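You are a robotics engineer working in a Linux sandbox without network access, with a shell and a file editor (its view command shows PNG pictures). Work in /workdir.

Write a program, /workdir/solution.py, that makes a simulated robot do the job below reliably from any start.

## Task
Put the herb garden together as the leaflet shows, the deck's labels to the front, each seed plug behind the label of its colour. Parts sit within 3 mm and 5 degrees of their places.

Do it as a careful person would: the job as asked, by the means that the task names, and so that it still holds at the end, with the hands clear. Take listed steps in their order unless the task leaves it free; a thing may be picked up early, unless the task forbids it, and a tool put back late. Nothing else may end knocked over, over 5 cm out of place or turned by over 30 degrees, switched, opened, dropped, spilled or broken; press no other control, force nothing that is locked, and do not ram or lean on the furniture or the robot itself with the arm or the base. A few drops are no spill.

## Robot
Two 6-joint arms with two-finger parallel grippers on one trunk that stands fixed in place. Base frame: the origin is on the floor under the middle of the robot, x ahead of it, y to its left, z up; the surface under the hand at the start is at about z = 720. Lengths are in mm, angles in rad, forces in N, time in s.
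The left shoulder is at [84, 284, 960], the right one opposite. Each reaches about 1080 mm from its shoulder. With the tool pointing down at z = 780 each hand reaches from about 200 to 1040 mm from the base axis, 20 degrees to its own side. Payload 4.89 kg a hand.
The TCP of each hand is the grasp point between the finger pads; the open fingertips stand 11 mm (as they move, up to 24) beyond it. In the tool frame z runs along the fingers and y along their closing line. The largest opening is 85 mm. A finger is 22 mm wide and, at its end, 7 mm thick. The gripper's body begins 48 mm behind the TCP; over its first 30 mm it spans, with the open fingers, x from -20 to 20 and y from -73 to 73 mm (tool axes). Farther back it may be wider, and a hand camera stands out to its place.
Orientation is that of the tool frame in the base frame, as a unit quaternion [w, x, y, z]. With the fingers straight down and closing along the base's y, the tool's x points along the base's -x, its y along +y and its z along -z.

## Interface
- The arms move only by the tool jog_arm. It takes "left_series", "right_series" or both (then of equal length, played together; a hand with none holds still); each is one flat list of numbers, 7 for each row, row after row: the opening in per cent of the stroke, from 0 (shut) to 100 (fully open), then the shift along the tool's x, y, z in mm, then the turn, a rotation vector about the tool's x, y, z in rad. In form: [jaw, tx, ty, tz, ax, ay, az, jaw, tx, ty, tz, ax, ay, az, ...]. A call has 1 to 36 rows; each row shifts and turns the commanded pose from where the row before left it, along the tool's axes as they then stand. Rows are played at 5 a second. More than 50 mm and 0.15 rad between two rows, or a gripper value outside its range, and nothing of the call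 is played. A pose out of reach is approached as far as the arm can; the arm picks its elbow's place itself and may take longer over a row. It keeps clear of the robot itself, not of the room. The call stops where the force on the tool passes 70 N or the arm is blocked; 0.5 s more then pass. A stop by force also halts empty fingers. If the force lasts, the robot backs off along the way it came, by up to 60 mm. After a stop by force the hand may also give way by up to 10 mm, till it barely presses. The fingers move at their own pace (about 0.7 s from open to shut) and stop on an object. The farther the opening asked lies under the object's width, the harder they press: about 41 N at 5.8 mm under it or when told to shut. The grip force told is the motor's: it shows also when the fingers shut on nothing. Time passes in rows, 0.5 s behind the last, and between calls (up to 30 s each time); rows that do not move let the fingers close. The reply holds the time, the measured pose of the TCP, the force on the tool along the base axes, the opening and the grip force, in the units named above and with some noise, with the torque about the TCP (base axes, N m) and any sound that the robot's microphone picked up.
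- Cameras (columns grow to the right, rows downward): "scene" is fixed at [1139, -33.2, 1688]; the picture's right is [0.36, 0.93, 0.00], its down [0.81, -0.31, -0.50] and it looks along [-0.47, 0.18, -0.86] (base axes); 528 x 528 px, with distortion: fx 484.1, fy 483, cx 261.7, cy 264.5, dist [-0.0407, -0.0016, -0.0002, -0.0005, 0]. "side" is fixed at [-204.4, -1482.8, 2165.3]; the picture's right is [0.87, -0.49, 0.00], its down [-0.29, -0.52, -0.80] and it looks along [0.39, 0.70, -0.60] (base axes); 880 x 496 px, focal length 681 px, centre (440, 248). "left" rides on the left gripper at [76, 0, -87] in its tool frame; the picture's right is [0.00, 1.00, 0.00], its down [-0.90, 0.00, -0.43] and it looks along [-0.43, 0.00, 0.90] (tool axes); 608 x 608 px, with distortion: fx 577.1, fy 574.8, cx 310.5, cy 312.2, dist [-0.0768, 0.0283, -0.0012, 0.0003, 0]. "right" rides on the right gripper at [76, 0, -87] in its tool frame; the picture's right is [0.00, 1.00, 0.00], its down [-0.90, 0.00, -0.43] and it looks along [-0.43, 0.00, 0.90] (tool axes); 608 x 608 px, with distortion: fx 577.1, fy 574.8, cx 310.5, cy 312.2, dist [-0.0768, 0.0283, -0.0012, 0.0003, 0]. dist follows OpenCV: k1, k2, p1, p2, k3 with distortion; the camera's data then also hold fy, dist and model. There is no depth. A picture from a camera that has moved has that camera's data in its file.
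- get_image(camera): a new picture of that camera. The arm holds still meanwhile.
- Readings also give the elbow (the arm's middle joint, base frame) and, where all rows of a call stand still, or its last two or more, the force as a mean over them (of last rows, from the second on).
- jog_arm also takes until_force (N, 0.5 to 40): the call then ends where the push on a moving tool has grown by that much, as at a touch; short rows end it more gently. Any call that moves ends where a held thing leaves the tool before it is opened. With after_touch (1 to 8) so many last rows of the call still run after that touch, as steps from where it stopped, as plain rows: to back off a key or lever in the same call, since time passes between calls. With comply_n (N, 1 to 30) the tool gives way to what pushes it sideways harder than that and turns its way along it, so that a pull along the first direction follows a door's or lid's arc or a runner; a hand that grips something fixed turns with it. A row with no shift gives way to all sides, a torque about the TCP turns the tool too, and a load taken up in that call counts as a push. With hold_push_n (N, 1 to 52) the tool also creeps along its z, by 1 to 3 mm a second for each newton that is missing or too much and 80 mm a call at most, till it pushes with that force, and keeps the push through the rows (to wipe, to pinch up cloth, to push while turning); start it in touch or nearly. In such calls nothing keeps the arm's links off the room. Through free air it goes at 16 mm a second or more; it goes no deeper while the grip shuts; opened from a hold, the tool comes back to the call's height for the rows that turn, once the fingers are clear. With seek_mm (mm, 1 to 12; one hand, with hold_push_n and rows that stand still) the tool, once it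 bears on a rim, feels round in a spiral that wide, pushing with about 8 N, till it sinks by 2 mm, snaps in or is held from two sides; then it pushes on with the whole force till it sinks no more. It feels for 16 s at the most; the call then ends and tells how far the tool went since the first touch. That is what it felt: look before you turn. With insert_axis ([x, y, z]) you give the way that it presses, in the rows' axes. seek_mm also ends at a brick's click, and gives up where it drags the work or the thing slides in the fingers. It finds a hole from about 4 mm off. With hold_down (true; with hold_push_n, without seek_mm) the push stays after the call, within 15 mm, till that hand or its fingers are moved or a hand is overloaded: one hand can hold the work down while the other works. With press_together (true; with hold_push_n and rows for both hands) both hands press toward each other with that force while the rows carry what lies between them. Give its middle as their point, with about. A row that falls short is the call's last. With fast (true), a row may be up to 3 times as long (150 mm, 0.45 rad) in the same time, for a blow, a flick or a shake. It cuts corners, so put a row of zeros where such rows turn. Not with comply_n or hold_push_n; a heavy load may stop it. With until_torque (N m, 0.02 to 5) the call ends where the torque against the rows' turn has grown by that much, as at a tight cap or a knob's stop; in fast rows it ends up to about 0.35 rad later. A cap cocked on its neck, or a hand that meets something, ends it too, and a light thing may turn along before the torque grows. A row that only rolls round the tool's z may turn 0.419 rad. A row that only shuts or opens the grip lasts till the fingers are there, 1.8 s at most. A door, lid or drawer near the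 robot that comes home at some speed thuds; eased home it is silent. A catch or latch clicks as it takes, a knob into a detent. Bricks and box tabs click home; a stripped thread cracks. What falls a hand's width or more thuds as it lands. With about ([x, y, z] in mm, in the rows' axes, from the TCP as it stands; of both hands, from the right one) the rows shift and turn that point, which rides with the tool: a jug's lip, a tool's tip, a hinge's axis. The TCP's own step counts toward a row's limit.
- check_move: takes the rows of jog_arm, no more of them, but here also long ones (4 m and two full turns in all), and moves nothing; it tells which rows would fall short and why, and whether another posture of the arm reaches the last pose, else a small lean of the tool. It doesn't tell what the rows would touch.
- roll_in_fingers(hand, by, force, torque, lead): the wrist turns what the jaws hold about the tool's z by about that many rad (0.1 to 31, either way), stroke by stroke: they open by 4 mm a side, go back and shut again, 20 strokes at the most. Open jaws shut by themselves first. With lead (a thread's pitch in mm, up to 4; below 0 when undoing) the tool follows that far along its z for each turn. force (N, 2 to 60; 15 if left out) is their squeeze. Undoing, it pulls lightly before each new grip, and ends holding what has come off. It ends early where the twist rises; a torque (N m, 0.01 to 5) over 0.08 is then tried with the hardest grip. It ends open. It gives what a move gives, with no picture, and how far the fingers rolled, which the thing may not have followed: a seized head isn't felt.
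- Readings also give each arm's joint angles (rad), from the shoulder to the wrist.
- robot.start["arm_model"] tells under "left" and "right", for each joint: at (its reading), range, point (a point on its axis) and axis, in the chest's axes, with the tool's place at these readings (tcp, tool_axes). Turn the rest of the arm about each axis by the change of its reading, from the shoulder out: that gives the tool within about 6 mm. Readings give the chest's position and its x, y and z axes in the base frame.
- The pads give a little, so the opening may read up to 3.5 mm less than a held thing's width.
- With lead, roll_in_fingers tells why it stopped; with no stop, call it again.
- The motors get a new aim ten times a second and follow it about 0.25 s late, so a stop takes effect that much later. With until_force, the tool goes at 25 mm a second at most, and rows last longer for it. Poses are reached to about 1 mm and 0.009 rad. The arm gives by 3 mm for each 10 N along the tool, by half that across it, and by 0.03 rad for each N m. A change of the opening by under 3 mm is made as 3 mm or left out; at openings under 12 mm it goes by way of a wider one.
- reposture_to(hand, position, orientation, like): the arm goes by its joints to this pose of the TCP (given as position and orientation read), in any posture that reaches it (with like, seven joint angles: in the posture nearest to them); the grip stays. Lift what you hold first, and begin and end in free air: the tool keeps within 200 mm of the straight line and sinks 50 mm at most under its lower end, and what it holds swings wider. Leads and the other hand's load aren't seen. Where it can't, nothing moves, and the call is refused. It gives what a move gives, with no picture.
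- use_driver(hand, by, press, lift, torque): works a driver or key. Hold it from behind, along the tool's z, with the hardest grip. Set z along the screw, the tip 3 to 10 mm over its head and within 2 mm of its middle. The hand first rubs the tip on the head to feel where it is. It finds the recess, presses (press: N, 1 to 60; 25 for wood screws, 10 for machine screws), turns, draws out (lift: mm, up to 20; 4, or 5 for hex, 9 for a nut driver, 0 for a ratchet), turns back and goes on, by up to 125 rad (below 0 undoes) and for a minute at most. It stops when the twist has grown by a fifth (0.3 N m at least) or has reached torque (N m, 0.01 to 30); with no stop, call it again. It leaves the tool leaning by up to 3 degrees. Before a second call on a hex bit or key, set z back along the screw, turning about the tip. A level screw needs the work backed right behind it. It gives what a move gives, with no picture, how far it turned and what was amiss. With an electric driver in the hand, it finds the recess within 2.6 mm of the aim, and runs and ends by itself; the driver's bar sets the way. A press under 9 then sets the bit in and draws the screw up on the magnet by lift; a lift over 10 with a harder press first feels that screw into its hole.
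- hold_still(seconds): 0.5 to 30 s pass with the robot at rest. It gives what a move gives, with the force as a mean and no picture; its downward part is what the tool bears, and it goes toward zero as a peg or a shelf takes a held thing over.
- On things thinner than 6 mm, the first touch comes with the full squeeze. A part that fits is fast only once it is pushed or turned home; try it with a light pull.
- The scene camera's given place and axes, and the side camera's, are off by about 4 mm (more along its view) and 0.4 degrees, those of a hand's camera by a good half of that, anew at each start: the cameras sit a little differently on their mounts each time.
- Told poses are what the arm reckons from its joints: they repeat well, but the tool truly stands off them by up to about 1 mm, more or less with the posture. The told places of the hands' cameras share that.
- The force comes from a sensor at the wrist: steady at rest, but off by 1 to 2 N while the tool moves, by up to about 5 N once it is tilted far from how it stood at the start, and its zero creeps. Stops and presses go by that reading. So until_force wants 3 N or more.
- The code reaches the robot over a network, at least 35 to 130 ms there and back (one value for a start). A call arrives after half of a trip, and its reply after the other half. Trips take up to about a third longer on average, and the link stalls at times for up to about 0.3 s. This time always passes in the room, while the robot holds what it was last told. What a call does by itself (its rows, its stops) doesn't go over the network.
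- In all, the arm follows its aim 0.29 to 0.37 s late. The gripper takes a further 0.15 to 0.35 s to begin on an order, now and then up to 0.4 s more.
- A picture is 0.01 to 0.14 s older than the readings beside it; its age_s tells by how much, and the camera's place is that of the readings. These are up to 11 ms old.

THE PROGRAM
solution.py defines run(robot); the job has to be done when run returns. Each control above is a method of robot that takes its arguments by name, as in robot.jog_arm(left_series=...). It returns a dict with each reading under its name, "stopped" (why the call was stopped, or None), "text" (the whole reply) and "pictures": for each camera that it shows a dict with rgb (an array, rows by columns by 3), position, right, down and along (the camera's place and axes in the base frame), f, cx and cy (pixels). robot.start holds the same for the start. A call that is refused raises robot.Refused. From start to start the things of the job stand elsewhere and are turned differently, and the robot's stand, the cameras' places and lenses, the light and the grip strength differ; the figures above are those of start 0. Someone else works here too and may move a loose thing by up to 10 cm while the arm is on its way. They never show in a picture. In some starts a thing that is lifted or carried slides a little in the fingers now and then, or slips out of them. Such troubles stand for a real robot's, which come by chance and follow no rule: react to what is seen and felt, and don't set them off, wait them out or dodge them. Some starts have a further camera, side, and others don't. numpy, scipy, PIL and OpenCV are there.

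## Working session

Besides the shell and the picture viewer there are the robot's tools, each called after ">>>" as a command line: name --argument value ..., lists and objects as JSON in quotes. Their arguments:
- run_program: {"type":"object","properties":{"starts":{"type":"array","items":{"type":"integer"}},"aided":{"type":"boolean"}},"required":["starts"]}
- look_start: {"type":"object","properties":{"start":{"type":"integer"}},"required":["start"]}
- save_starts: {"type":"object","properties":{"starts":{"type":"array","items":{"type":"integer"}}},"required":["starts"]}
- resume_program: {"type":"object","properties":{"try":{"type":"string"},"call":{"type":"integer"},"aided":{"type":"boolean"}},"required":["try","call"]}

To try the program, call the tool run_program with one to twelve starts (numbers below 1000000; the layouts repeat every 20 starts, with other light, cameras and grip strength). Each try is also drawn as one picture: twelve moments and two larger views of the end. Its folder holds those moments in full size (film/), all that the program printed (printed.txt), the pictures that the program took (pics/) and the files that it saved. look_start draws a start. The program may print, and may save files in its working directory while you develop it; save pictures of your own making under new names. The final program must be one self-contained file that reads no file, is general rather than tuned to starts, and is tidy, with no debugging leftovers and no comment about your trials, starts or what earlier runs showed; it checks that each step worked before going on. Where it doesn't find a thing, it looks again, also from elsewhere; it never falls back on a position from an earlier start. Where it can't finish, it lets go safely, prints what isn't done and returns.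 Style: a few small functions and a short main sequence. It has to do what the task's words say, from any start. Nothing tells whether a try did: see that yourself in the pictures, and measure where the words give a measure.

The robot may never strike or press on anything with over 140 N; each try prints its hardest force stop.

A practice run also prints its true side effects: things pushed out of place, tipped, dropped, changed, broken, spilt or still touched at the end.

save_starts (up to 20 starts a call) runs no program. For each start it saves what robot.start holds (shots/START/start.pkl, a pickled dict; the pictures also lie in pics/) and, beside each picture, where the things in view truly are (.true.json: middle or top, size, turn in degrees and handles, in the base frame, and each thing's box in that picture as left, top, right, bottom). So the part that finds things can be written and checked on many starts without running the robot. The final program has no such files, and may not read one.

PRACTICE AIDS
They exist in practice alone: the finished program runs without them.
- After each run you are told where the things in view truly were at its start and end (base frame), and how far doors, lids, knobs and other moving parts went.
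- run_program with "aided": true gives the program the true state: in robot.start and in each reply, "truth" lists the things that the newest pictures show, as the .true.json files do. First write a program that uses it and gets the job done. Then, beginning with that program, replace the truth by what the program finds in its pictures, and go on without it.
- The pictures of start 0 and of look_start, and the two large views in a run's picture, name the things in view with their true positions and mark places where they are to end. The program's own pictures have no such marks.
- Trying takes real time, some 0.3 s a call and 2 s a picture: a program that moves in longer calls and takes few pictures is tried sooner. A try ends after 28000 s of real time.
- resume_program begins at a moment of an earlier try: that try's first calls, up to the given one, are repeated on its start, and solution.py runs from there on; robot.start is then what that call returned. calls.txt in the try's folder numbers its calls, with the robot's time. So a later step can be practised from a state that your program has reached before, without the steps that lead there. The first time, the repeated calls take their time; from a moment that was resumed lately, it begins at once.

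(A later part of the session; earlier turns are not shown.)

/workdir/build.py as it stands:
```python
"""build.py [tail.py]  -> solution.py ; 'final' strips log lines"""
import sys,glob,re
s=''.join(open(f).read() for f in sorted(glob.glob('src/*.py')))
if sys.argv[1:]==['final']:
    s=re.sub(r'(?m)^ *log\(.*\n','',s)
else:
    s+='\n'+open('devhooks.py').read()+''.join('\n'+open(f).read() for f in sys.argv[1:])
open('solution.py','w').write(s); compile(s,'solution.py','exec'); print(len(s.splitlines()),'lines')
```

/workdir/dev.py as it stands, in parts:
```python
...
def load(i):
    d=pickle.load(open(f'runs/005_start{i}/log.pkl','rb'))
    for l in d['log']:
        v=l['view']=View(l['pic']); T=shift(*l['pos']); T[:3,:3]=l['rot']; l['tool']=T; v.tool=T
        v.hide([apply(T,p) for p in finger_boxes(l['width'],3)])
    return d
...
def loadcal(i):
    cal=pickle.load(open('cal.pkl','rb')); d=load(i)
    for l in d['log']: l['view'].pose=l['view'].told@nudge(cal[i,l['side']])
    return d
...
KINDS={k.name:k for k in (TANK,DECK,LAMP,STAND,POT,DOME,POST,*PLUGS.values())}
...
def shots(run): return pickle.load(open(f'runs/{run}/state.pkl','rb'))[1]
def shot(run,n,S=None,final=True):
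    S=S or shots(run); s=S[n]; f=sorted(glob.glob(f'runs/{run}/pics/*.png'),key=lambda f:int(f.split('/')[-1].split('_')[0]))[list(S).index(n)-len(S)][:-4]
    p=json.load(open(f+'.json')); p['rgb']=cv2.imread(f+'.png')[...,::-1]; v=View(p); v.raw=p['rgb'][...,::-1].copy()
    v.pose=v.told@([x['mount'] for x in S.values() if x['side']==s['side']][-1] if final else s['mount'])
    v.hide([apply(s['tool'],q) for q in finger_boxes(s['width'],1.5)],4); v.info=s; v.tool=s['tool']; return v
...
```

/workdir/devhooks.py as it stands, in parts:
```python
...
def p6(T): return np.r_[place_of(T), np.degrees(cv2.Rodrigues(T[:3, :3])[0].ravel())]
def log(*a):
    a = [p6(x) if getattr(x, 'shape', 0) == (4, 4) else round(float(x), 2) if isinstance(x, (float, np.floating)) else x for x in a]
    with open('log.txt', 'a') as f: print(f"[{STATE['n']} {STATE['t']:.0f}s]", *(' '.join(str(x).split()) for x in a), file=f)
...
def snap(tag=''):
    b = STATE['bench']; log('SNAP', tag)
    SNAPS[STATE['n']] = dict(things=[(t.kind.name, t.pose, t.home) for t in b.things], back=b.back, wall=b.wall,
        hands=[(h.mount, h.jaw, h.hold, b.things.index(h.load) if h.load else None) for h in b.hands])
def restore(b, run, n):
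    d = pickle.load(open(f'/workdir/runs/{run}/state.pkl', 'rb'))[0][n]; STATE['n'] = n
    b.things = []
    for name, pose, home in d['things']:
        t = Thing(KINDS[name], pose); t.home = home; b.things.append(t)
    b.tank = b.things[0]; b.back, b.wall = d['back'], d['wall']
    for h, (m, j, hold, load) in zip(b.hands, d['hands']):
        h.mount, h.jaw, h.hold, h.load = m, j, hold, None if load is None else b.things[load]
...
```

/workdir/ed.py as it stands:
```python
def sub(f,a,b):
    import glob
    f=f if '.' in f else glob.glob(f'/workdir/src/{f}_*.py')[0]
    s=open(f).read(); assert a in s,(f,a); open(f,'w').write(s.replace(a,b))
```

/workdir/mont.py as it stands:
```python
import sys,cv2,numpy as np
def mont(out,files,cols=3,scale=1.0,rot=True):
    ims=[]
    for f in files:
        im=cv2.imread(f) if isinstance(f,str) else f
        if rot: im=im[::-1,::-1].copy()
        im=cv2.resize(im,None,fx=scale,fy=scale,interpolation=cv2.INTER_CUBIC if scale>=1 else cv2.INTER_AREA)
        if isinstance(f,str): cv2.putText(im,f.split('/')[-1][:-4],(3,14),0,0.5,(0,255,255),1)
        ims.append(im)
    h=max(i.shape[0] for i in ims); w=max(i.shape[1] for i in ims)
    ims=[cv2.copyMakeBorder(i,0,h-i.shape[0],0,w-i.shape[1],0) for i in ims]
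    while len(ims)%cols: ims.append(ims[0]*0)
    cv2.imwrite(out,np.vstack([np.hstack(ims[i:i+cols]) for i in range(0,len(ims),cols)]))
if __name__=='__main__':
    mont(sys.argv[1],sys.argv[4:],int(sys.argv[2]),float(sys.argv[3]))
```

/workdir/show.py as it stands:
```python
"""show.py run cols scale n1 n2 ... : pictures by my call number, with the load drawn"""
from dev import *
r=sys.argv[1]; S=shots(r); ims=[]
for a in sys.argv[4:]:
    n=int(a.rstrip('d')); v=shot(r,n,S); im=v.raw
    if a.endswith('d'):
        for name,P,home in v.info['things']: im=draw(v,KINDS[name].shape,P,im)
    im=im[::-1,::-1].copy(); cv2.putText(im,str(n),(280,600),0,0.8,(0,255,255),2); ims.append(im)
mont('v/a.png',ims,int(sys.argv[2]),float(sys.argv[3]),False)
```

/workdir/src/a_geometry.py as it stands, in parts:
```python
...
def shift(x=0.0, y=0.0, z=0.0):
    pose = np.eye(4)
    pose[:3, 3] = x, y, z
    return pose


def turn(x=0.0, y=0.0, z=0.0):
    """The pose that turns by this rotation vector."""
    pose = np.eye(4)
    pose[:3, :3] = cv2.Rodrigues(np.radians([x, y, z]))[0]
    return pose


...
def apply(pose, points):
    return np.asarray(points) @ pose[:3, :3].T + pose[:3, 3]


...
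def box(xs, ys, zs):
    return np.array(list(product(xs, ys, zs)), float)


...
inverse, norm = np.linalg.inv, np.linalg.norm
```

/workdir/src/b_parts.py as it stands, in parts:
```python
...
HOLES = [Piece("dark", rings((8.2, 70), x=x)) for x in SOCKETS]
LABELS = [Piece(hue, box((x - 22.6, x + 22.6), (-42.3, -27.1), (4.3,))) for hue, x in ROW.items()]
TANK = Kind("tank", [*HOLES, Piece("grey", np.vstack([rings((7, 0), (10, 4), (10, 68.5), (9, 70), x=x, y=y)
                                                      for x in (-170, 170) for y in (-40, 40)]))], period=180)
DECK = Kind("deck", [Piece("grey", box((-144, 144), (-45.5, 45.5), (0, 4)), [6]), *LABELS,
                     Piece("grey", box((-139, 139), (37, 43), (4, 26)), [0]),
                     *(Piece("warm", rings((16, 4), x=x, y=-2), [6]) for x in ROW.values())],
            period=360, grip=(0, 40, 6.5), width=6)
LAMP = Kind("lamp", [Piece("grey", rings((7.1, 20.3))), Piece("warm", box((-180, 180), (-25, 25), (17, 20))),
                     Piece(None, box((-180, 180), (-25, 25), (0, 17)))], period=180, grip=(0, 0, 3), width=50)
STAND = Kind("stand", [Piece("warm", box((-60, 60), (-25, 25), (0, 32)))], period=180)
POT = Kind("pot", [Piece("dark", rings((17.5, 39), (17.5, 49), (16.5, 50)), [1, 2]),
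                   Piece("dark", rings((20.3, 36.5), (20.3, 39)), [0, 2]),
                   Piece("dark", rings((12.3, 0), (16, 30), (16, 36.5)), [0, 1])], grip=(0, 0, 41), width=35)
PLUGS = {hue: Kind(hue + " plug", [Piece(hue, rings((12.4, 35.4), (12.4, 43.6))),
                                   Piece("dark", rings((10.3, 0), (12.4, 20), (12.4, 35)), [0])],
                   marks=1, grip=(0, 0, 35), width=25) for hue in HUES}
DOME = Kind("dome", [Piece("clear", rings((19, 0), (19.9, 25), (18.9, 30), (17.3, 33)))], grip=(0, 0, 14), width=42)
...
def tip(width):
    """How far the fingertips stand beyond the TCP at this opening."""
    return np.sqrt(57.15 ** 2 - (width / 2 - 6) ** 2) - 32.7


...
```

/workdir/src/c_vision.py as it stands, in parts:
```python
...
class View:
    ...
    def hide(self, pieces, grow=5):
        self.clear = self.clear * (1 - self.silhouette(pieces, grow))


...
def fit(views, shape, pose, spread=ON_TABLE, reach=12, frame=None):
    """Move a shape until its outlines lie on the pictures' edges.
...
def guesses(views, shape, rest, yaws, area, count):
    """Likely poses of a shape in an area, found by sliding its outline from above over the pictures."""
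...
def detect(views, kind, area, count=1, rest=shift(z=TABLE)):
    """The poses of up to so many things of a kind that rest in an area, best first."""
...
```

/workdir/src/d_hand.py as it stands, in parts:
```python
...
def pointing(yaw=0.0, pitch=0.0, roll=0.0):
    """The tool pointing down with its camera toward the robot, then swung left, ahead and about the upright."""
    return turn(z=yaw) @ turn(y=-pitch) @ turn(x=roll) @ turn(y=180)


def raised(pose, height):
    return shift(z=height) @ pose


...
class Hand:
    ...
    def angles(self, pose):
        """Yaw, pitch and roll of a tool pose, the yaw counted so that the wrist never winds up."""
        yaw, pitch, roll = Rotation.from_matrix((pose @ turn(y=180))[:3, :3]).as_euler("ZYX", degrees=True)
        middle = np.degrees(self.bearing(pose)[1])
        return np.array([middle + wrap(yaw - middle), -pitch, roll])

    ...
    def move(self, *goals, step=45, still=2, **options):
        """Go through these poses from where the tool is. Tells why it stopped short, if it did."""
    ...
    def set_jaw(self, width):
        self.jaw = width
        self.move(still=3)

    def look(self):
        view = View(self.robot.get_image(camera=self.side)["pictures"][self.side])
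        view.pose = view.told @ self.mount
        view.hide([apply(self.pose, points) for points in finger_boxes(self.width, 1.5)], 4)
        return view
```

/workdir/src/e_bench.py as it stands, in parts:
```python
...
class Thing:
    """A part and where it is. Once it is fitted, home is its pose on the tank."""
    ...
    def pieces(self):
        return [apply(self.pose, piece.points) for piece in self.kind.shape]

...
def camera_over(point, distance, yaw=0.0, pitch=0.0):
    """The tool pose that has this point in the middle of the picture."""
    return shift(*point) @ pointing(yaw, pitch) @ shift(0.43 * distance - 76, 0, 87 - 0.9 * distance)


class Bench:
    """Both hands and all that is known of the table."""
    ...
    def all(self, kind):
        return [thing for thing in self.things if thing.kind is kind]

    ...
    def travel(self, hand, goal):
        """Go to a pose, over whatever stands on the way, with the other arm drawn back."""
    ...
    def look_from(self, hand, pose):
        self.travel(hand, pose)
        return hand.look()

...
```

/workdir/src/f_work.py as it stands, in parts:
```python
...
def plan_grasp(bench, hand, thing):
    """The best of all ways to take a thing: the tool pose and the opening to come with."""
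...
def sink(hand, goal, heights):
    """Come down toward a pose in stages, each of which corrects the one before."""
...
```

View /workdir/v/a.png

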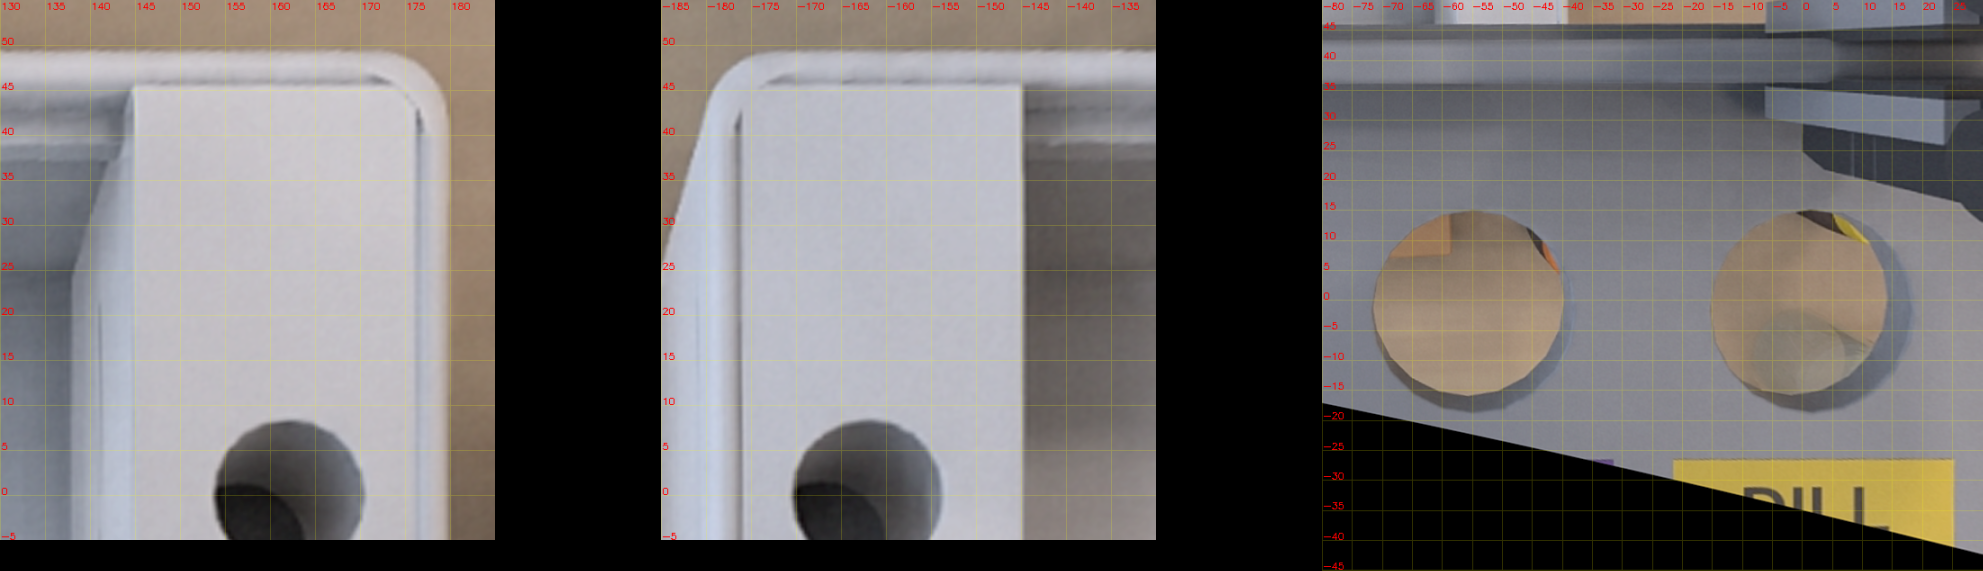

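```bash
cd /workdir
python3 - <<'E'
from ed import sub
sub('b','grip=(0, 40, 6.5)','grip=(0, 40, 12)')
sub('b','box((x - 22.6, x + 22.6), (-42.3, -27.1), (4.3,))','box((x - 23, x + 23), (-42.5, -26.8), (4.5,))')
E
cat > xlib.py <<'E'
def inhand(h, v, shape=None):
    f = fit([v], shape or h.load.kind.shape, h.pose @ h.hold, (2, 1, 2, 0, 3, 0), 16, h.pose @ shift(z=15))
    log('inhand', inverse(h.pose) @ f.pose @ inverse(h.hold), f.score, f.count); return inverse(h.pose) @ f.pose
def xpick(b, h, t, look=True, lift=60):
    k = t.kind
    g, h.jaw = plan_grasp(b, h, t)
    v = b.look_from(h, g @ shift(z=-100 - k.size * bool(k.period)))
    if look:
        f = fit([v], k.shape, t.pose, (30, 30, 0, 0, 0, 20 * bool(k.period)), 16); log('close', k.name, inverse(t.pose) @ f.pose, f.score, f.count); t.pose = f.pose; assert f.score > .5
    g, _ = plan_grasp(b, h, t)
    assert not h.move(raised(g, 45)); assert not sink(h, g, (15, 0))
    h.set_jaw(max(k.width - 10, 0))
    h.load, h.hold = t, inverse(h.pose) @ t.pose; w = h.width, h.force
    h.move(raised(h.pose, lift)); log('lifted', w, h.width, h.force, h.torque, h.hold)
    inhand(h, h.look())
def xplace(b, h, home, yaw, top, deep, use=True):
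    t = h.load; rel = lambda: inverse(b.tank.pose @ home) @ t.pose
    spin = turn(z=yaw - h.angles(b.tank.pose @ home @ inverse(h.hold))[0]); home = home @ spin
    v = b.look_from(h, raised(b.tank.pose @ home @ inverse(h.hold), top + 30)); hold = inhand(h, v)
    if use: h.hold = hold
    v.hide(t.pieces(), 8); d = b.all(DECK)[0]
    f = fit([v], LABELS, b.tank.pose @ d.home, (3, 3, 0, 0, 0, .5), 24); log('labels', inverse(b.tank.pose @ d.home) @ f.pose, f.score, f.count); b.tank.pose = f.pose @ inverse(d.home)
    g = b.tank.pose @ home @ inverse(h.hold)
    sink(h, g, (top + 12, top + 4))
    s = h.move(raised(g, -deep), step=2, until_force=5); log(' insert', bool(s), rel(), h.force, h.torque)
    s = h.move(still=5, hold_push_n=10); log(' push', s, rel(), h.force, h.torque); h.look()
    h.load = None; h.set_jaw(h.width + 9); h.move(raised(h.pose, 80)); v = h.look()
    f = fit([v], t.kind.shape, t.pose, (.5, .5, 5, 0, 0, 0)); t.pose = f.pose; log('after', rel(), f.score); snap(t.kind.name)
E
cat > x2.py <<'E'
@guarded
def run(robot):
    b = Bench(robot); restore(b, '007_start0', 39)
    h = b.left; t = b.all(DECK)[0]; xpick(b, h, t)
    vs = [b.look_from(h, b.tank.pose @ shift(x, -90, 170) @ inverse(h.hold)) for x in (-130, 190)]
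    f = fit(vs, HOLES, b.tank.pose); log('tank', inverse(b.tank.pose) @ f.pose, f.score, f.count); b.tank.pose = f.pose
    inhand(h, vs[-1]); inhand(h, vs[-1], LABELS)
    rel = lambda: inverse(b.tank.pose) @ t.pose @ shift(y=45.5)
    P = lambda dy, z, roll: b.tank.pose @ shift(0, 45.5 + dy, z) @ turn(x=-roll) @ shift(y=-45.5) @ inverse(h.hold)
    h.move(P(-2.5, 100, 8)); sink(h, P(-2.5, 70, 8), (12, 4))
    for a in ((-2.5, 65.5, 8), (2, 65.5, 8), (2.5, 65, 4), (3, 64.5, 0)):
        s = h.move(P(*a), step=1.5, until_force=15); log(a, bool(s), rel(), h.force, h.torque)
    s = h.move(P(0, 58, 0), step=1.5, until_force=8); log(bool(s), rel(), h.force, h.torque)
    s = h.move(still=5, hold_push_n=10); log(' push', s, rel(), h.force, h.torque)
    h.load = None; h.set_jaw(20); h.move(raised(h.pose, 50)); h.jaw = 85
    vs = [b.look_from(h, camera_over(apply(b.tank.pose, (0, 0, 70)), 400, 0, p)) for p in (-15, 25)]
    f = fit(vs, HOLES, b.tank.pose); log('tank', inverse(b.tank.pose) @ f.pose, f.score); b.tank.pose = f.pose
    f = fit(vs, LABELS, b.tank.pose @ shift(z=63), (5, 5, 5, 5, 5, 5)); log('deck in tank', inverse(b.tank.pose) @ f.pose, f.score); t.pose = f.pose; t.home = shift(z=63)
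    snap('deck done'); assert abs(p6(inverse(b.tank.pose) @ f.pose)[3]) < 3
    xpick(b, h, b.all(POT)[0]); xplace(b, h, shift(112, -2, 67 - 36.5), 0, 37, 5)
    h = b.right
    xpick(b, h, b.all(PLUGS['blue'])[0]); xplace(b, h, shift(112, -2, 67 - 36.5 + 15), 0, 35, 5)
    xpick(b, h, b.all(DOME)[-1]); xplace(b, h, shift(112, -2, 69.5), 0, 20, 5, False)
E
python3 build.py xlib.py x2.py
```

```text
745 lines
```

>>> resume_program --try "007_start0" --call 39 --aided true

```text
start 0: the program ran to its end; ended at 213 s after 83 calls; force stops 0; side effects: none; picture: runs/009_start0/film.png
truly, at the start (base frame, mm): herb garden tank middle [677.0, 182.0, 755.0], turned -92.0 degrees; planting deck middle [700.0, 589.0, 733.0], turned 0.0 degrees; net pot middle [786.0, 108.0, 745.0], turned -152.0 degrees; green seed plug middle [676.0, -46.0, 742.0], turned -15.0 degrees; grow dome middle [489.0, -106.0, 736.0], turned 158.0 degrees; net pot middle [431.0, 213.0, 745.0], turned -80.0 degrees; purple seed plug middle [839.0, -57.0, 742.0], turned 26.0 degrees; grow dome middle [683.0, -200.0, 736.0], turned -106.0 degrees; net pot middle [828.0, 350.0, 745.0], turned 173.0 degrees; yellow seed plug middle [558.0, -111.0, 742.0], turned 51.0 degrees; grow dome middle [596.0, -249.0, 736.0], turned -147.0 degrees; net pot middle [532.0, 701.0, 745.0], turned -141.0 degrees; orange seed plug middle [550.0, -6.0, 742.0], turned -52.0 degrees; grow dome middle [798.0, -178.0, 736.0], turned 93.0 degrees; net pot middle [797.0, 248.0, 745.0], turned -80.0 degrees; blue seed plug middle [791.0, -109.0, 742.0], turned 38.0 degrees
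truly, at the end (base frame, mm): herb garden tank middle [679.0, 181.0, 755.0], turned -92.0 degrees; planting deck middle [679.0, 181.0, 796.0], turned -92.0 degrees; net pot middle [786.0, 108.0, 745.0], turned -152.0 degrees; green seed plug middle [676.0, -46.0, 742.0], turned -15.0 degrees; grow dome middle [674.0, 70.0, 808.0], turned 158.0 degrees; net pot middle [673.0, 69.0, 778.0], turned -79.0 degrees; purple seed plug middle [839.0, -57.0, 742.0], turned 26.0 degrees; grow dome middle [683.0, -200.0, 736.0], turned -106.0 degrees; net pot middle [828.0, 350.0, 745.0], turned 173.0 degrees; yellow seed plug middle [558.0, -111.0, 742.0], turned 51.0 degrees; grow dome middle [596.0, -249.0, 736.0], turned -147.0 degrees; net pot middle [532.0, 701.0, 745.0], turned -141.0 degrees; orange seed plug middle [550.0, -6.0, 742.0], turned -52.0 degrees; grow dome middle [798.0, -178.0, 736.0], turned 93.0 degrees; net pot middle [797.0, 248.0, 745.0], turned -80.0 degrees; blue seed plug middle [674.0, 69.0, 793.0], turned 38.0 degrees
```

```bash
cd /workdir; grep -v sink runs/009*/log.txt
```

```text
[39 0s] plan deck 12.0 -0.05 0
[42 74s] close deck [ 0.48 -0.07 0. 0. 0. 0.11] 0.98 601
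[42 74s] plan deck 12.0 0.06 0
[47 83s] lifted (6.0, array([0. , 0.3, 0.5])) 6.0 [ 0.4 -0.8 -2.8] [ 0.16 0.06 -0.02] [ 0.17 -39.89 35.86 0.09 -179.88 -0.54]
[48 83s] inhand [ 0.68 -0.27 -0.26 0. -1.17 -0. ] 0.66 461
[52 90s] tank [1.62 0.32 0. 0. 0. 0.23] 1.0 84
[52 90s] inhand [-0.14 0.38 -0.49 0. -0.44 -0. ] 0.67 445
[52 90s] inhand [-1.13 0.17 0.01 -0. -0.09 -0. ] 1.0 126
[56 99s] (-2.5, 65.5, 8) False [-0.4 43.59 64.44 -8.12 -0.04 -0.13] [ 0.4 0.7 -1.9] [-0.1 0.02 0.03]
[57 100s] (2, 65.5, 8) False [-0.18 46.65 65.74 -8.05 0.2 -0.04] [-3.5 2.4 -2.2] [0.03 0.09 0. ]
[58 102s] (2.5, 65, 4) False [-0.09 47.18 64.97 -4.23 -0.13 -0.12] [-2.7 2. -1.1] [0.05 0.16 0.07]
[59 103s] (3, 64.5, 0) False [-0.11 48.25 64.58 -0.18 -0.04 0.13] [-3.4 3.1 -1. ] [-0.05 0.19 -0.13]
[60 105s] True [ 0.08 47.81 63.02 0.22 0.05 -0.03] [0.8 0.4 0.4] [0.06 0.12 0.01]
[61 107s] push None [ 0.13 47.76 63.01 0.15 -0.04 -0.03] [-1.5 0.4 8.7] [0.12 0.2 0. ]
[67 119s] tank [-0.09 1.67 0. 0. 0. 0.01] 1.0
[67 119s] deck in tank [ 0.46 0.79 63.34 -2.14 -0.01 -0.02] 0.98
[67 119s] SNAP deck done
[67 119s] plan pot 12.0 0 0
[69 122s] close pot [0.58 0. 0. 0. 0. 0. ] 1.0 138
[69 122s] plan pot 12.0 0 0
[74 131s] lifted (34.4, array([0.1, 1. , 0.7])) 34.4 [ 1. 0.6 -0.9] [-0.08 0.13 -0.02] [ 0.74 0.07 64.9 0.18 -179.88 0.54]
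[75 131s] inhand [-0.47 -0.59 0.79 -0. -0.32 0. ] 0.99 151
[77 134s] inhand [-0.15 -0.68 0.83 -0. -0.3 0. ] 0.82 149
[77 134s] labels [ 0.59 1.52 0. 0. 0. -0.02] 0.99 277
[80 143s] insert True [ 0.01 0.06 1.87 -0.11 0.04 0.02] [1.2 0.5 0.7] [-0.1 0.16 0.03]
[81 145s] push None [ 0.37 -0.01 1.57 0. -0.19 -0.1 ] [1.7 0. 8.6] [0.04 0.22 0. ]
[85 149s] after [ 0.26 0.01 2.35 0. -0.19 -0.1 ] 0.82
[85 149s] SNAP pot
[85 149s] plan blue plug 12.0 0 0
[88 158s] close blue plug [ 0.35 -0.17 0. 0. 0. 0. ] 1.0 147
[88 158s] plan blue plug 12.0 0 0
[93 168s] lifted (24.4, array([0.6, 0.4, 0.9])) 24.4 [-0.1 -0.6 -0.3] [ 0.07 -0.01 0. ] [ 0.53 0.31 59.9 0.54 -179.66 0.36]
[94 168s] inhand [-1.39 0.35 1.33 -0. 0.32 -0. ] 1.0 149
[96 171s] inhand [-1.42 0.14 1.29 0. 1.16 -0. ] 0.82 149
[96 171s] labels [-1.11 -1.31 0. 0. 0. 0.03] 0.99 274
[99 179s] insert True [ 0.91 -0.52 4.25 0.12 -0.1 -0.14] [ 1.3 -0.4 0.4] [0.07 0.18 0.02]
[100 181s] push None [ 1.31 -0.32 4.05 0.12 -0.1 -0.14] [-0.3 -1.7 10.1] [0.04 0.25 0.03]
[104 184s] after [ 0.92 0.29 5.08 0.12 -0.1 -0.14] 0.57
[104 184s] SNAP blue plug
[104 184s] plan dome 12.0 0 0
[106 188s] close dome [0.15 0.29 0. 0. 0. 0. ] 0.87 168
[106 188s] plan dome 12.0 0 0
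[111 197s] lifted (42.0, array([1.1, 0.2, 0.3])) 42.0 [ 0.2 -0.1 0.2] [ 0.02 0.03 -0.01] [ -0.23 0.22 36. 0.18 179.66 0.36]
[112 197s] inhand [-0.03 0.23 0.19 0. 2.97 -0. ] 0.94 140
[114 200s] inhand [ 1.51 -0.51 0.06 -0. -1.03 -0. ] 0.45 143
[114 200s] labels [-0.14 0.21 0. 0. 0. -0.01] 0.99 288
[117 207s] insert True [-0.01 0.44 1.7 0.12 0.23 -0.11] [-0.6 0. 0.9] [-0.01 -0.09 0.02]
[118 209s] push None [ 0.33 0.57 1.6 -0. -0. -0.11] [-2.3 -1.6 9.5] [-0.06 -0.07 0.01]
[122 213s] after [ 0.42 -0.54 -3.02 -0. -0. -0.11] 0.37
[122 213s] SNAP dome
```

```bash
cd /workdir && python3 show.py 009_start0 4 0.78 65 75 77 85 94 96 101 104 112 114 119 122
```

```text
(no output)
```

View /workdir/v/a.png

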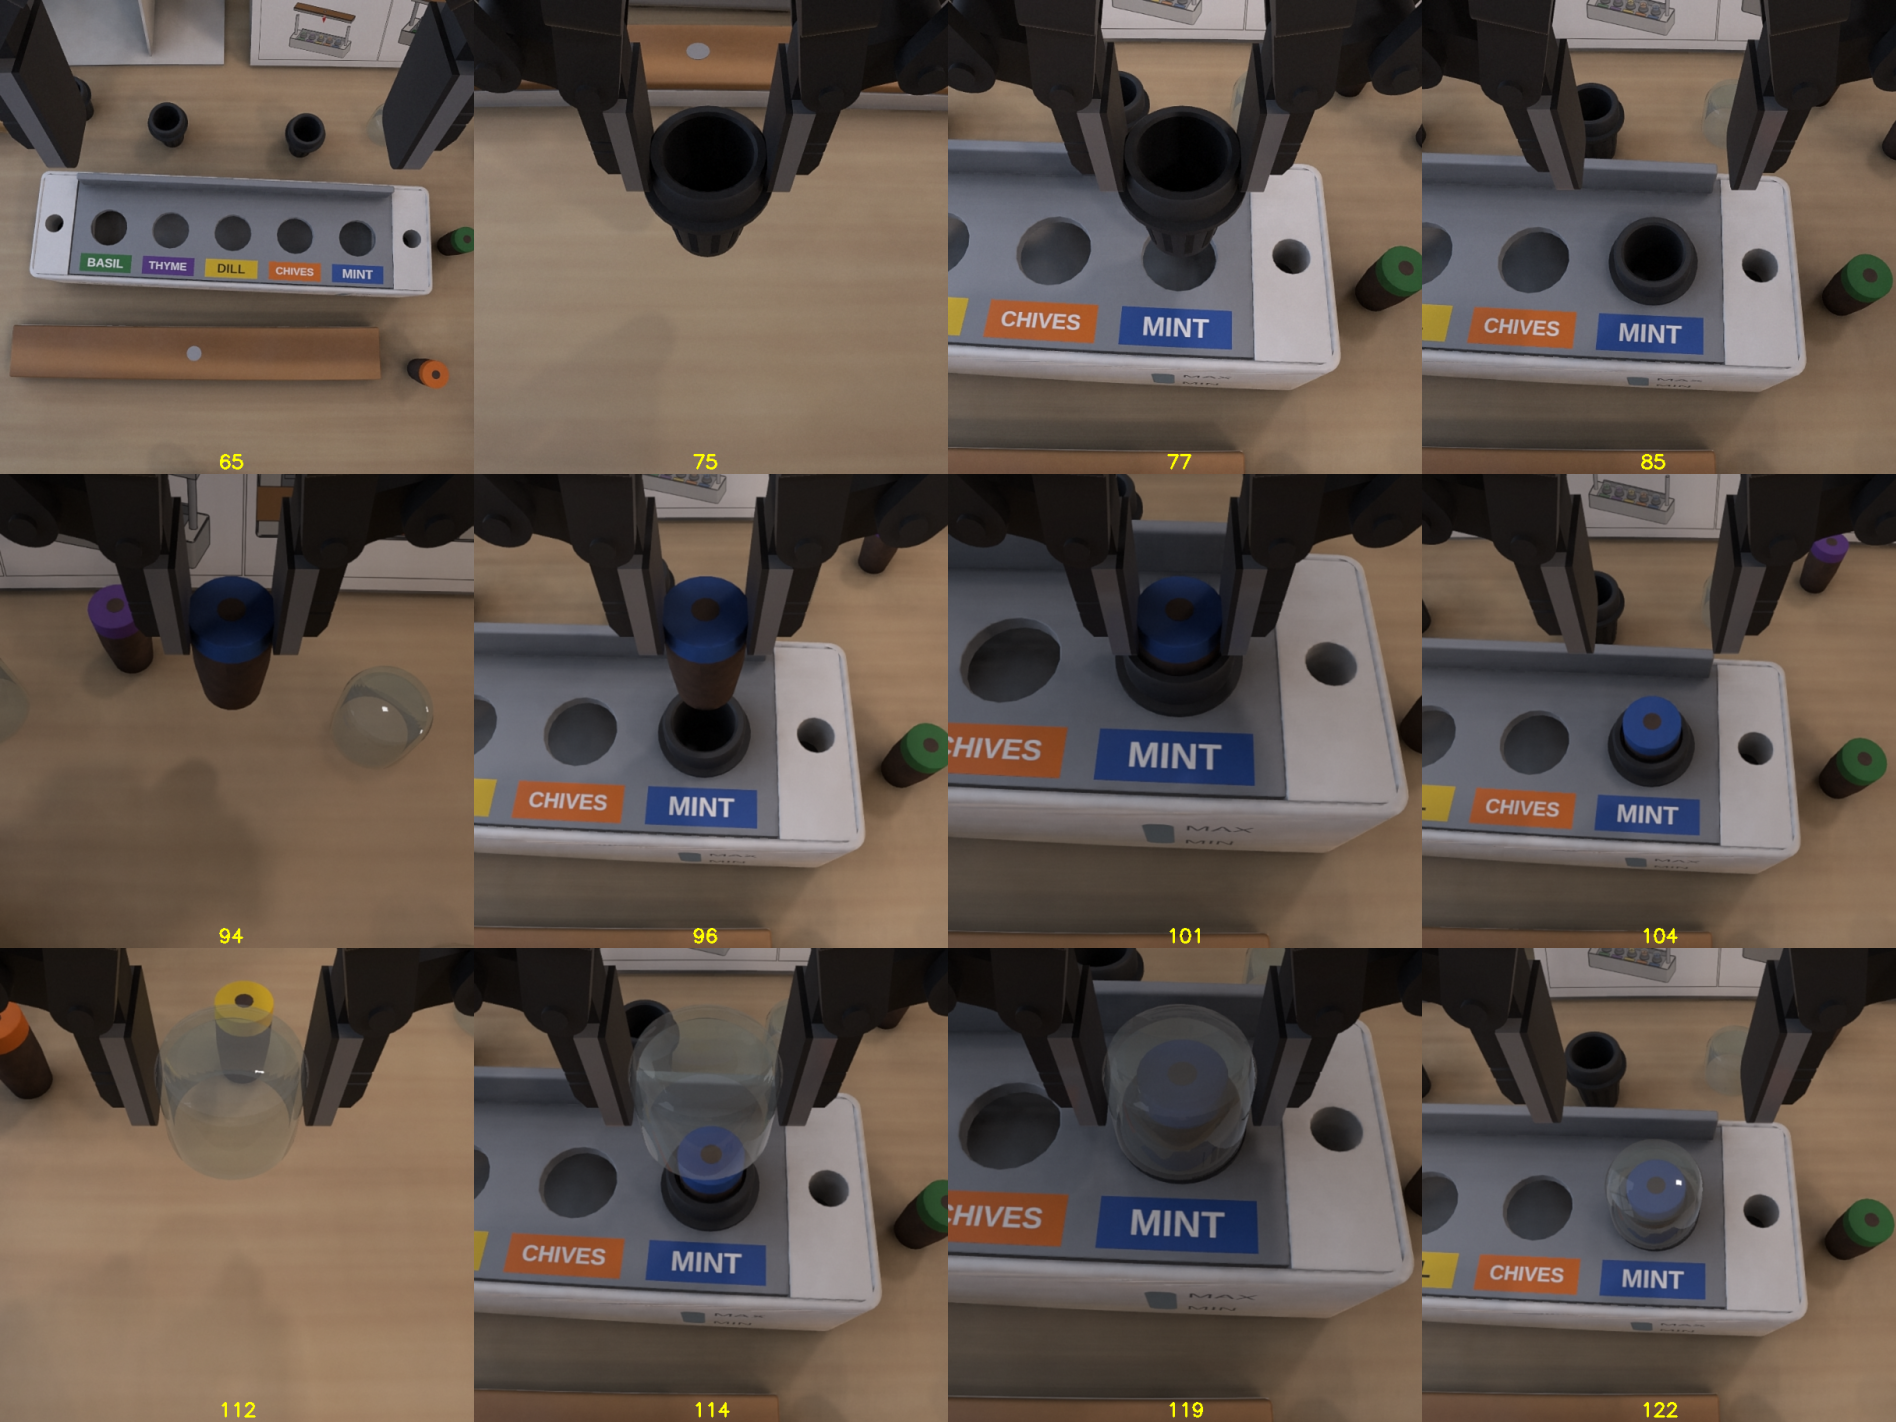

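```bash
cd /workdir
cat > x3.py <<'E'
@guarded
def run(robot):
    b = Bench(robot); restore(b, '009_start0', 122)
    h = b.right; xpick(b, h, min(b.all(POT)[1:], key=lambda t: t.pose[1, 3])); xplace(b, h, shift(56, -2, 33), 0, 35, 5)
    xpick(b, h, b.all(PLUGS['orange'])[0]); xplace(b, h, shift(56, -2, 51), 0, 33, 5)
    h.set_jaw(0)
    for x, z in ((56, 95), (112, 104.5)):
        g = shift(*apply(b.tank.pose, (x, -2, z + tip(0)))) @ pointing(); h.move(raised(g, 40)); h.move(raised(g, 5))
        for n in (6, 30, 6): h.move(still=12, hold_push_n=n); log('press', x, n, h.pose[2, 3] - g[2, 3], h.force)
        h.move(raised(g, 60))
    h = b.left; h.jaw = 85; st = b.all(STAND)[0]
    vs = [b.look_from(h, camera_over(apply(st.pose, (x, 0, 120)), 330, yaw, p)) for x, yaw, p in ((30, -90, -15), (-30, 90, -15), (0, 0, 0))]
    f = fit(vs, STAND.shape, st.pose); log('stand', inverse(st.pose) @ f.pose, f.score); st.pose = f.pose
    snap('stand')
    t = b.all(LAMP)[0]; xpick(b, h, t); back = raised(h.pose, -60)
    b.travel(h, shift(600, 260, 1150) @ pointing(h.angles(h.pose)[0])); r = b.right; r.jaw = 85
    e = min((apply(t.pose, (x, 0, 0)) for x in (-150, 150)), key=lambda p: p[1])
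    y = h.angles(h.pose)[0]; h.move(shift(600, 260, 1000) @ pointing(y, -55 * np.sign(y))); inhand(h, h.look())
    e = min((apply(t.pose, (x, 0, 0)) for x in (-130, 130)), key=lambda p: p[1]); log(e)
    for p in (50, 65):
        log(r.move(camera_over(e, 260, 90, p))); r.look()
    r.move(r.pose @ shift(z=-100), r.rest); h.move(shift(600, 260, 1000) @ pointing(y)); b.travel(h, raised(back, 30)); sink(h, back, (10, 0)); h.load = None; h.set_jaw(66); h.move(raised(back, 150)); snap('end')
E
python3 build.py xlib.py x3.py
```

```text
744 lines
```

>>> resume_program --try "009_start0" --call 122 --aided true

```text
start 0: the program ran to its end; ended at 300 s after 49 calls; force stops 0; side effects: none; picture: runs/010_start0/film.png
truly, at the start (base frame, mm): herb garden tank middle [677.0, 182.0, 755.0], turned -92.0 degrees; planting deck middle [700.0, 589.0, 733.0], turned 0.0 degrees; net pot middle [786.0, 108.0, 745.0], turned -152.0 degrees; green seed plug middle [676.0, -46.0, 742.0], turned -15.0 degrees; grow dome middle [489.0, -106.0, 736.0], turned 158.0 degrees; net pot middle [431.0, 213.0, 745.0], turned -80.0 degrees; purple seed plug middle [839.0, -57.0, 742.0], turned 26.0 degrees; grow dome middle [683.0, -200.0, 736.0], turned -106.0 degrees; net pot middle [828.0, 350.0, 745.0], turned 173.0 degrees; yellow seed plug middle [558.0, -111.0, 742.0], turned 51.0 degrees; grow dome middle [596.0, -249.0, 736.0], turned -147.0 degrees; net pot middle [532.0, 701.0, 745.0], turned -141.0 degrees; orange seed plug middle [550.0, -6.0, 742.0], turned -52.0 degrees; grow dome middle [798.0, -178.0, 736.0], turned 93.0 degrees; net pot middle [797.0, 248.0, 745.0], turned -80.0 degrees; blue seed plug middle [791.0, -109.0,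 742.0], turned 38.0 degrees
truly, at the end (base frame, mm): herb garden tank middle [679.0, 181.0, 755.0], turned -92.0 degrees; planting deck middle [679.0, 181.0, 796.0], turned -92.0 degrees; net pot middle [676.0, 125.0, 778.0], turned -151.0 degrees; green seed plug middle [676.0, -46.0, 742.0], turned -15.0 degrees; grow dome middle [674.0, 68.0, 808.0], turned 159.0 degrees; net pot middle [674.0, 69.0, 778.0], turned -79.0 degrees; purple seed plug middle [839.0, -57.0, 742.0], turned 26.0 degrees; grow dome middle [683.0, -200.0, 736.0], turned -106.0 degrees; net pot middle [828.0, 350.0, 745.0], turned 173.0 degrees; yellow seed plug middle [558.0, -111.0, 742.0], turned 51.0 degrees; grow dome middle [596.0, -249.0, 736.0], turned -147.0 degrees; net pot middle [532.0, 701.0, 745.0], turned -141.0 degrees; orange seed plug middle [676.0, 125.0, 793.0], turned -52.0 degrees; grow dome middle [798.0, -178.0, 736.0], turned 93.0 degrees; net pot middle [797.0, 248.0, 745.0], turned -80.0 degrees; blue seed plug middle [674.0, 69.0, 793.0], turned 38.0 degrees
Traceback (most recent call last):
  File "solution.py", line 688, in run
    try: f(robot)
         ~^^^^^^^
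  File "solution.py", line 733, in run
    h = b.left; h.jaw = 85; st = b.all(STAND)[0]
                                 ~~~~~~~~~~~~^^^
IndexError: list index out of range
```

```bash
cd /workdir; grep -v sink runs/010*/log.txt; python3 -c "
from dev import *
print(list(shots('010_start0')))"
```

```text
[122 0s] plan pot 10.54 0 0
[124 215s] close pot [0.39 0.21 0. 0. 0. 0. ] 1.0 139
[124 215s] plan pot 10.1 0 0
[129 224s] lifted (34.8, array([ 0.3, -0.7, 0.6])) 34.8 [ 0.5 -0.6 -0.7] [0.09 0.07 0.01] [ 0.15 -0.07 64.6 0.36 179.88 -0.18]
[130 224s] inhand [-0.19 1.09 0.73 -0. -0.22 0. ] 1.0 160
[132 227s] inhand [-0.16 0.84 0.7 0. 0.11 0. ] 0.86 158
[132 227s] labels [ 0.1 -0.22 0. 0. 0. 0.04] 1.0 409
[135 236s] insert True [-0.48 -0.14 -0.71 -0.11 0.11 0.19] [ 0.2 -0.1 1. ] [0. 0.04 0.02]
[136 238s] push None [-0.25 -0.3 -0.71 -0.34 -0. 0.19] [-1.8 -1.5 9.6] [-0.12 0.11 0.02]
[140 242s] after [-0.52 -0.52 -0.65 -0.34 -0. 0.19] 0.8
[140 242s] SNAP pot
[140 242s] plan orange plug 12.0 0 0
[142 244s] close orange plug [-0.44 0.48 0. 0. 0. 0. ] 1.0 146
[142 244s] plan orange plug 12.0 0 0
[147 254s] lifted (24.8, array([ 0.2, -0.3, 0.1])) 24.8 [ 0.1 -0.1 0.2] [ 0.03 -0.01 0. ] [ -0. -1.12 59.4 0.18 180. 0.36]
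[148 254s] inhand [-0.15 0.95 0.34 0. -0.51 0. ] 0.98 152
[150 256s] inhand [-0.38 0.52 0.48 -0. 0.4 -0. ] 0.8 151
[150 256s] labels [-0.08 -0.05 0. 0. 0. -0.01] 0.99 401
[153 265s] insert True [ 0.71 -0.55 -0.47 0.23 -0.18 -0.1 ] [ 0.2 -0.1 0.8] [0.02 0. 0.02]
[154 267s] push None [ 0.85 -0.47 -0.67 0.12 0.17 -0.1 ] [-1.5 -1.8 10. ] [0.06 0.1 0.01]
[158 270s] after [ 0.83 -0.61 -1.16 0.12 0.17 -0.1 ] 0.59
[158 270s] SNAP orange plug
[162 278s] press 56 6 -0.83 [ 0. -1.2 6.3]
[163 281s] press 56 30 -0.93 [-4.2 -3.4 29.6]
[164 284s] press 56 6 -0.73 [1. 0.6 5.9]
[168 292s] press 112 6 -0.83 [-0.6 -0.6 4.9]
[169 295s] press 112 30 -1.23 [-5.8 -4.8 29.7]
[170 298s] press 112 6 -0.83 [ 0. -0.6 4.6]
[171 300s] Traceback (most recent call last): File "solution.py", line 688, in run try: f(robot) ~^^^^^^^ File "solution.py", line 733, in run h = b.left; h.jaw = 85; st = b.all(STAND)[0] ~~~~~~~~~~~~^^^ IndexError: list index out of range
[124, 130, 132, 137, 140, 142, 148, 150, 155, 158]
```

```bash
cd /workdir && cat > t7.py <<'E'
from dev import *
r='007_start0'; S=shots(r); vs=[shot(r,n,S) for n in list(S)[:8]]
for name,P,_ in S[42]['things'][:3]:
    for v in vs: v.hide(Thing(KINDS[name],P).pieces(),3)
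for g in guesses(vs,STAND.shape,shift(z=720),np.arange(0,180,15.4),((200,903),(-700,747)),8): f=fit(vs,STAND.shape,g); print(p6(g),p6(f.pose),round(f.score,2),f.count)
E
python3 t7.py
```

```text
[845.  275.  720.    0.    0.   92.4] [841.1  271.47 720.     0.     0.    89.81] 0.33 223
[ 845.  -127.5  720.     0.     0.    92.4] [ 841.   -129.6   720.      0.      0.     90.08] 0.28 263
[845.   15.  720.    0.    0.   92.4] [840.67  15.14 720.     0.     0.    90.1 ] 0.32 268
[262.5 462.5 720.    0.    0.   92.4] [255.63 463.07 720.     0.     0.    89.9 ] 0.38 179
[262.5 352.5 720.    0.    0.   92.4] [255.63 351.64 720.     0.     0.    89.96] 0.47 272
[845.  427.5 720.    0.    0.   92.4] [836.13 427.65 720.     0.     0.    96.44] 0.24 167
[262.5 607.5 720.    0.    0.   92.4] [255.86 615.95 720.     0.     0.    89.94] 0.45 127
[817.5 435.  720.    0.    0.   77. ] [827.6  431.03 720.     0.     0.    84.04] 0.54 168
```

```bash
cd /workdir && python3 - <<'E'
from ed import sub
sub('c','''            match = match + fftconvolve(slope, kernel[::-1, ::-1].conj(), "same").real
''','''            one_sided = abs(slide(slope.real, abs(kernel)) + 1j * slide(slope.imag, abs(kernel)))
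            match = match + slide(slope.real, kernel.real) + slide(slope.imag, kernel.imag) - 0.7 * one_sided
''')
sub('c','cv2.filter2D(seen, -1, abs(kernel))','slide(seen, abs(kernel))')
sub('c','def guesses(','''def slide(image, kernel):
    return cv2.filter2D(image, -1, kernel, borderType=cv2.BORDER_CONSTANT)


def guesses(''')
sub('a','from scipy.signal import fftconvolve\n','')
sub('c','np.maximum(abs(slope), 0.6)','np.maximum(abs(slope), 0.45)')
sub('c','min(1000 / kind.size, 20)','min(800 / kind.size, 20)')
sub('c','2 * count + 2','2 * count + 3')
sub('c','    poses = []\n','    log("detect", kind.name, np.array(sorted(f.score for f in fits))[::-1][:count + 2])\n    poses = []\n')
E
python3 t7.py; cat > t6.py <<'E'
from dev import *
B=[(884,750),(835,711),(706,567),(891,570),(883,615),(781,669),(815,615),(785,666),(832,567),(931,567)]
import dev
def lg(_,n,s): print(n[:3],','.join('%d'%(100*x) for x in s[-3:-1]),end=' ')
dev.log=lg
for i in range(10):
    d=loadcal(i); vs=[l['view'] for l in d['log'] if l['tag']=='survey']; t=time.time()
    for k,m in ((TANK,1),(DECK,1),(LAMP,1),(STAND,1),(POT,5),*((p,1) for p in PLUGS.values()),(DOME,5)):
        for P in detect(vs,k,((200,B[i][0]+20),(-700,B[i][1] if k.size<100 else 900)),m):
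            for v in vs: v.hide(Thing(k,P).pieces(),3)
    print('%.0fs'%(time.time()-t))
E
python3 t6.py
```

```text
[820. 435. 720.   0.   0.  77.] [827.6  431.02 720.     0.     0.    84.04] 0.55 168
[822.5 452.5 720.    0.    0.   92.4] [830.11 453.87 720.     0.     0.    83.81] 0.92 160
[ 842.5 -132.5  720.     0.     0.    92.4] [ 840.96 -130.54  720.      0.      0.     90.16] 0.29 263
[857.5 462.5 720.    0.    0.    0. ] [864.31 466.77 720.     0.     0.     3.57] 0.24 152
[850.  397.5 720.    0.    0.  169.4] [856.09 395.28 720.     0.     0.   163.22] 0.15 178
[ 500.  -575.   720.     0.     0.    92.4] [ 498.63 -554.92  720.      0.      0.     85.05] 0.24 156
[ 497.5 -497.5  720.     0.     0.    92.4] [ 501.97 -501.58  720.      0.      0.     90.25] 0.44 209
[842.5  72.5 720.    0.    0.   92.4] [840.51  89.5  720.     0.     0.    90.07] 0.36 258
tan 98,28 dec 98,45 lam 88,42 sta 88,28 pot 80,80 gre 98,16 pur 100 yel 97,13 ora 97,20 blu 100,32 dom 90,38 25s
tan 97,30 dec 98,23 lam 99,39 sta 89,45 pot 92,25 gre 100,15 pur 100 yel 98,17 ora 100,36 blu 100,19 dom 94,30 24s
tan 95,30 dec 99,34 lam 85,33 sta 83,45 pot 89,34 gre  pur  yel  ora  blu 100,16 dom 100,36 22s
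tan 95,29 dec 98,42 lam 97,32 sta 82,82 pot 85,28 gre 99 pur 100 yel 98 ora 95,33 blu 100,34 dom 90,58 25s
tan 96,39 dec 98,41 lam 99,36 sta 90,47 pot 82,34 gre 100,17 pur 100,17 yel 100 ora 95,26 blu 99,36 dom 96,51 22s
tan 81,27 dec 97,27 lam 84,45 sta 89,45 pot 62,28 gre 100,26 pur 100,24 yel 100 ora 93,28 blu 100,18 dom 54,33 23s
tan 89,22 dec 96,46 lam 83,36 sta 87,41 pot 95,34 gre  pur  yel  ora 100,29 blu 100,19 dom 88,40 25s
tan 83,31 dec 98,40 lam 94,51 sta 92,51 pot 80,26 gre 100,22 pur 96,18 yel 100,13 ora 100,31 blu 99,16 dom 94,61 24s
tan 93,37 dec 98,41 lam 94,46 sta 87,45 pot 86,39 gre 100,15 pur 100,13 yel 100,14 ora 96,28 blu 100,35 dom 95,35 24s
tan 96,36 dec 39,36 lam 95,41 sta 89,37 pot 94,38 gre 100,0 pur 100,22 yel 97,30 ora 100,30 blu 100,44 dom 98,40 26s
```

```bash
cd /workdir && cat > t7.py <<'E'
from dev import *
d=loadcal(9); vs=[l['view'] for l in d['log'] if l['tag']=='survey']; print(d['truth'][1])
for nm,sh in (('all',DECK.shape),('labels',LABELS)):
  t=time.time(); G=guesses(vs,sh,shift(z=720),np.arange(0,360,5.3),((200,951),(-700,900)),4); print(nm,time.time()-t)
  for g in G: f=fit(vs,DECK.shape,g); print(p6(g),p6(f.pose),round(f.score,2),f.count)
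E
python3 t7.py
```

```text
{'name': 'planting deck', 'centre': [748.0, 432.0, 733.0], 'size': [288.0, 91.0, 26.0], 'yaw': 173.0, 'tilt': 0, 'foot_top_z': [720.0, 746.0]}
all 16.338027000427246
[747.44 440.18 720.     0.     0.    -4.9 ] [748.08 434.33 720.     0.     0.    -6.31] 0.37 1140
[800.29 436.41 720.     0.     0.    -4.9 ] [803.25 427.31 720.     0.     0.    -7.  ] 0.39 807
[694.58 443.96 720.     0.     0.    -4.9 ] [692.14 440.57 720.     0.     0.    -6.3 ] 0.27 1473
[856.93 421.3  720.     0.     0.   -10.2 ] [859.43 419.85 720.     0.     0.    -7.31] 0.36 494
labels 10.640124797821045
[748.44 432.25 720.     0.     0.   174.9 ] [747.89 433.07 720.     0.     0.   173.46] 0.98 1061
[865.2  492.41 720.     0.     0.    -4.9 ] [864.85 495.85 720.     0.     0.    -0.42] 0.22 382
[759.05 503.02 720.     0.     0.   -10.2 ] [757.16 501.44 720.     0.     0.    -8.11] 0.13 778
[532.6  524.25 720.     0.     0.    -4.9 ] [533.89 527.03 720.     0.     0.    -6.45] 0.08 1291
```

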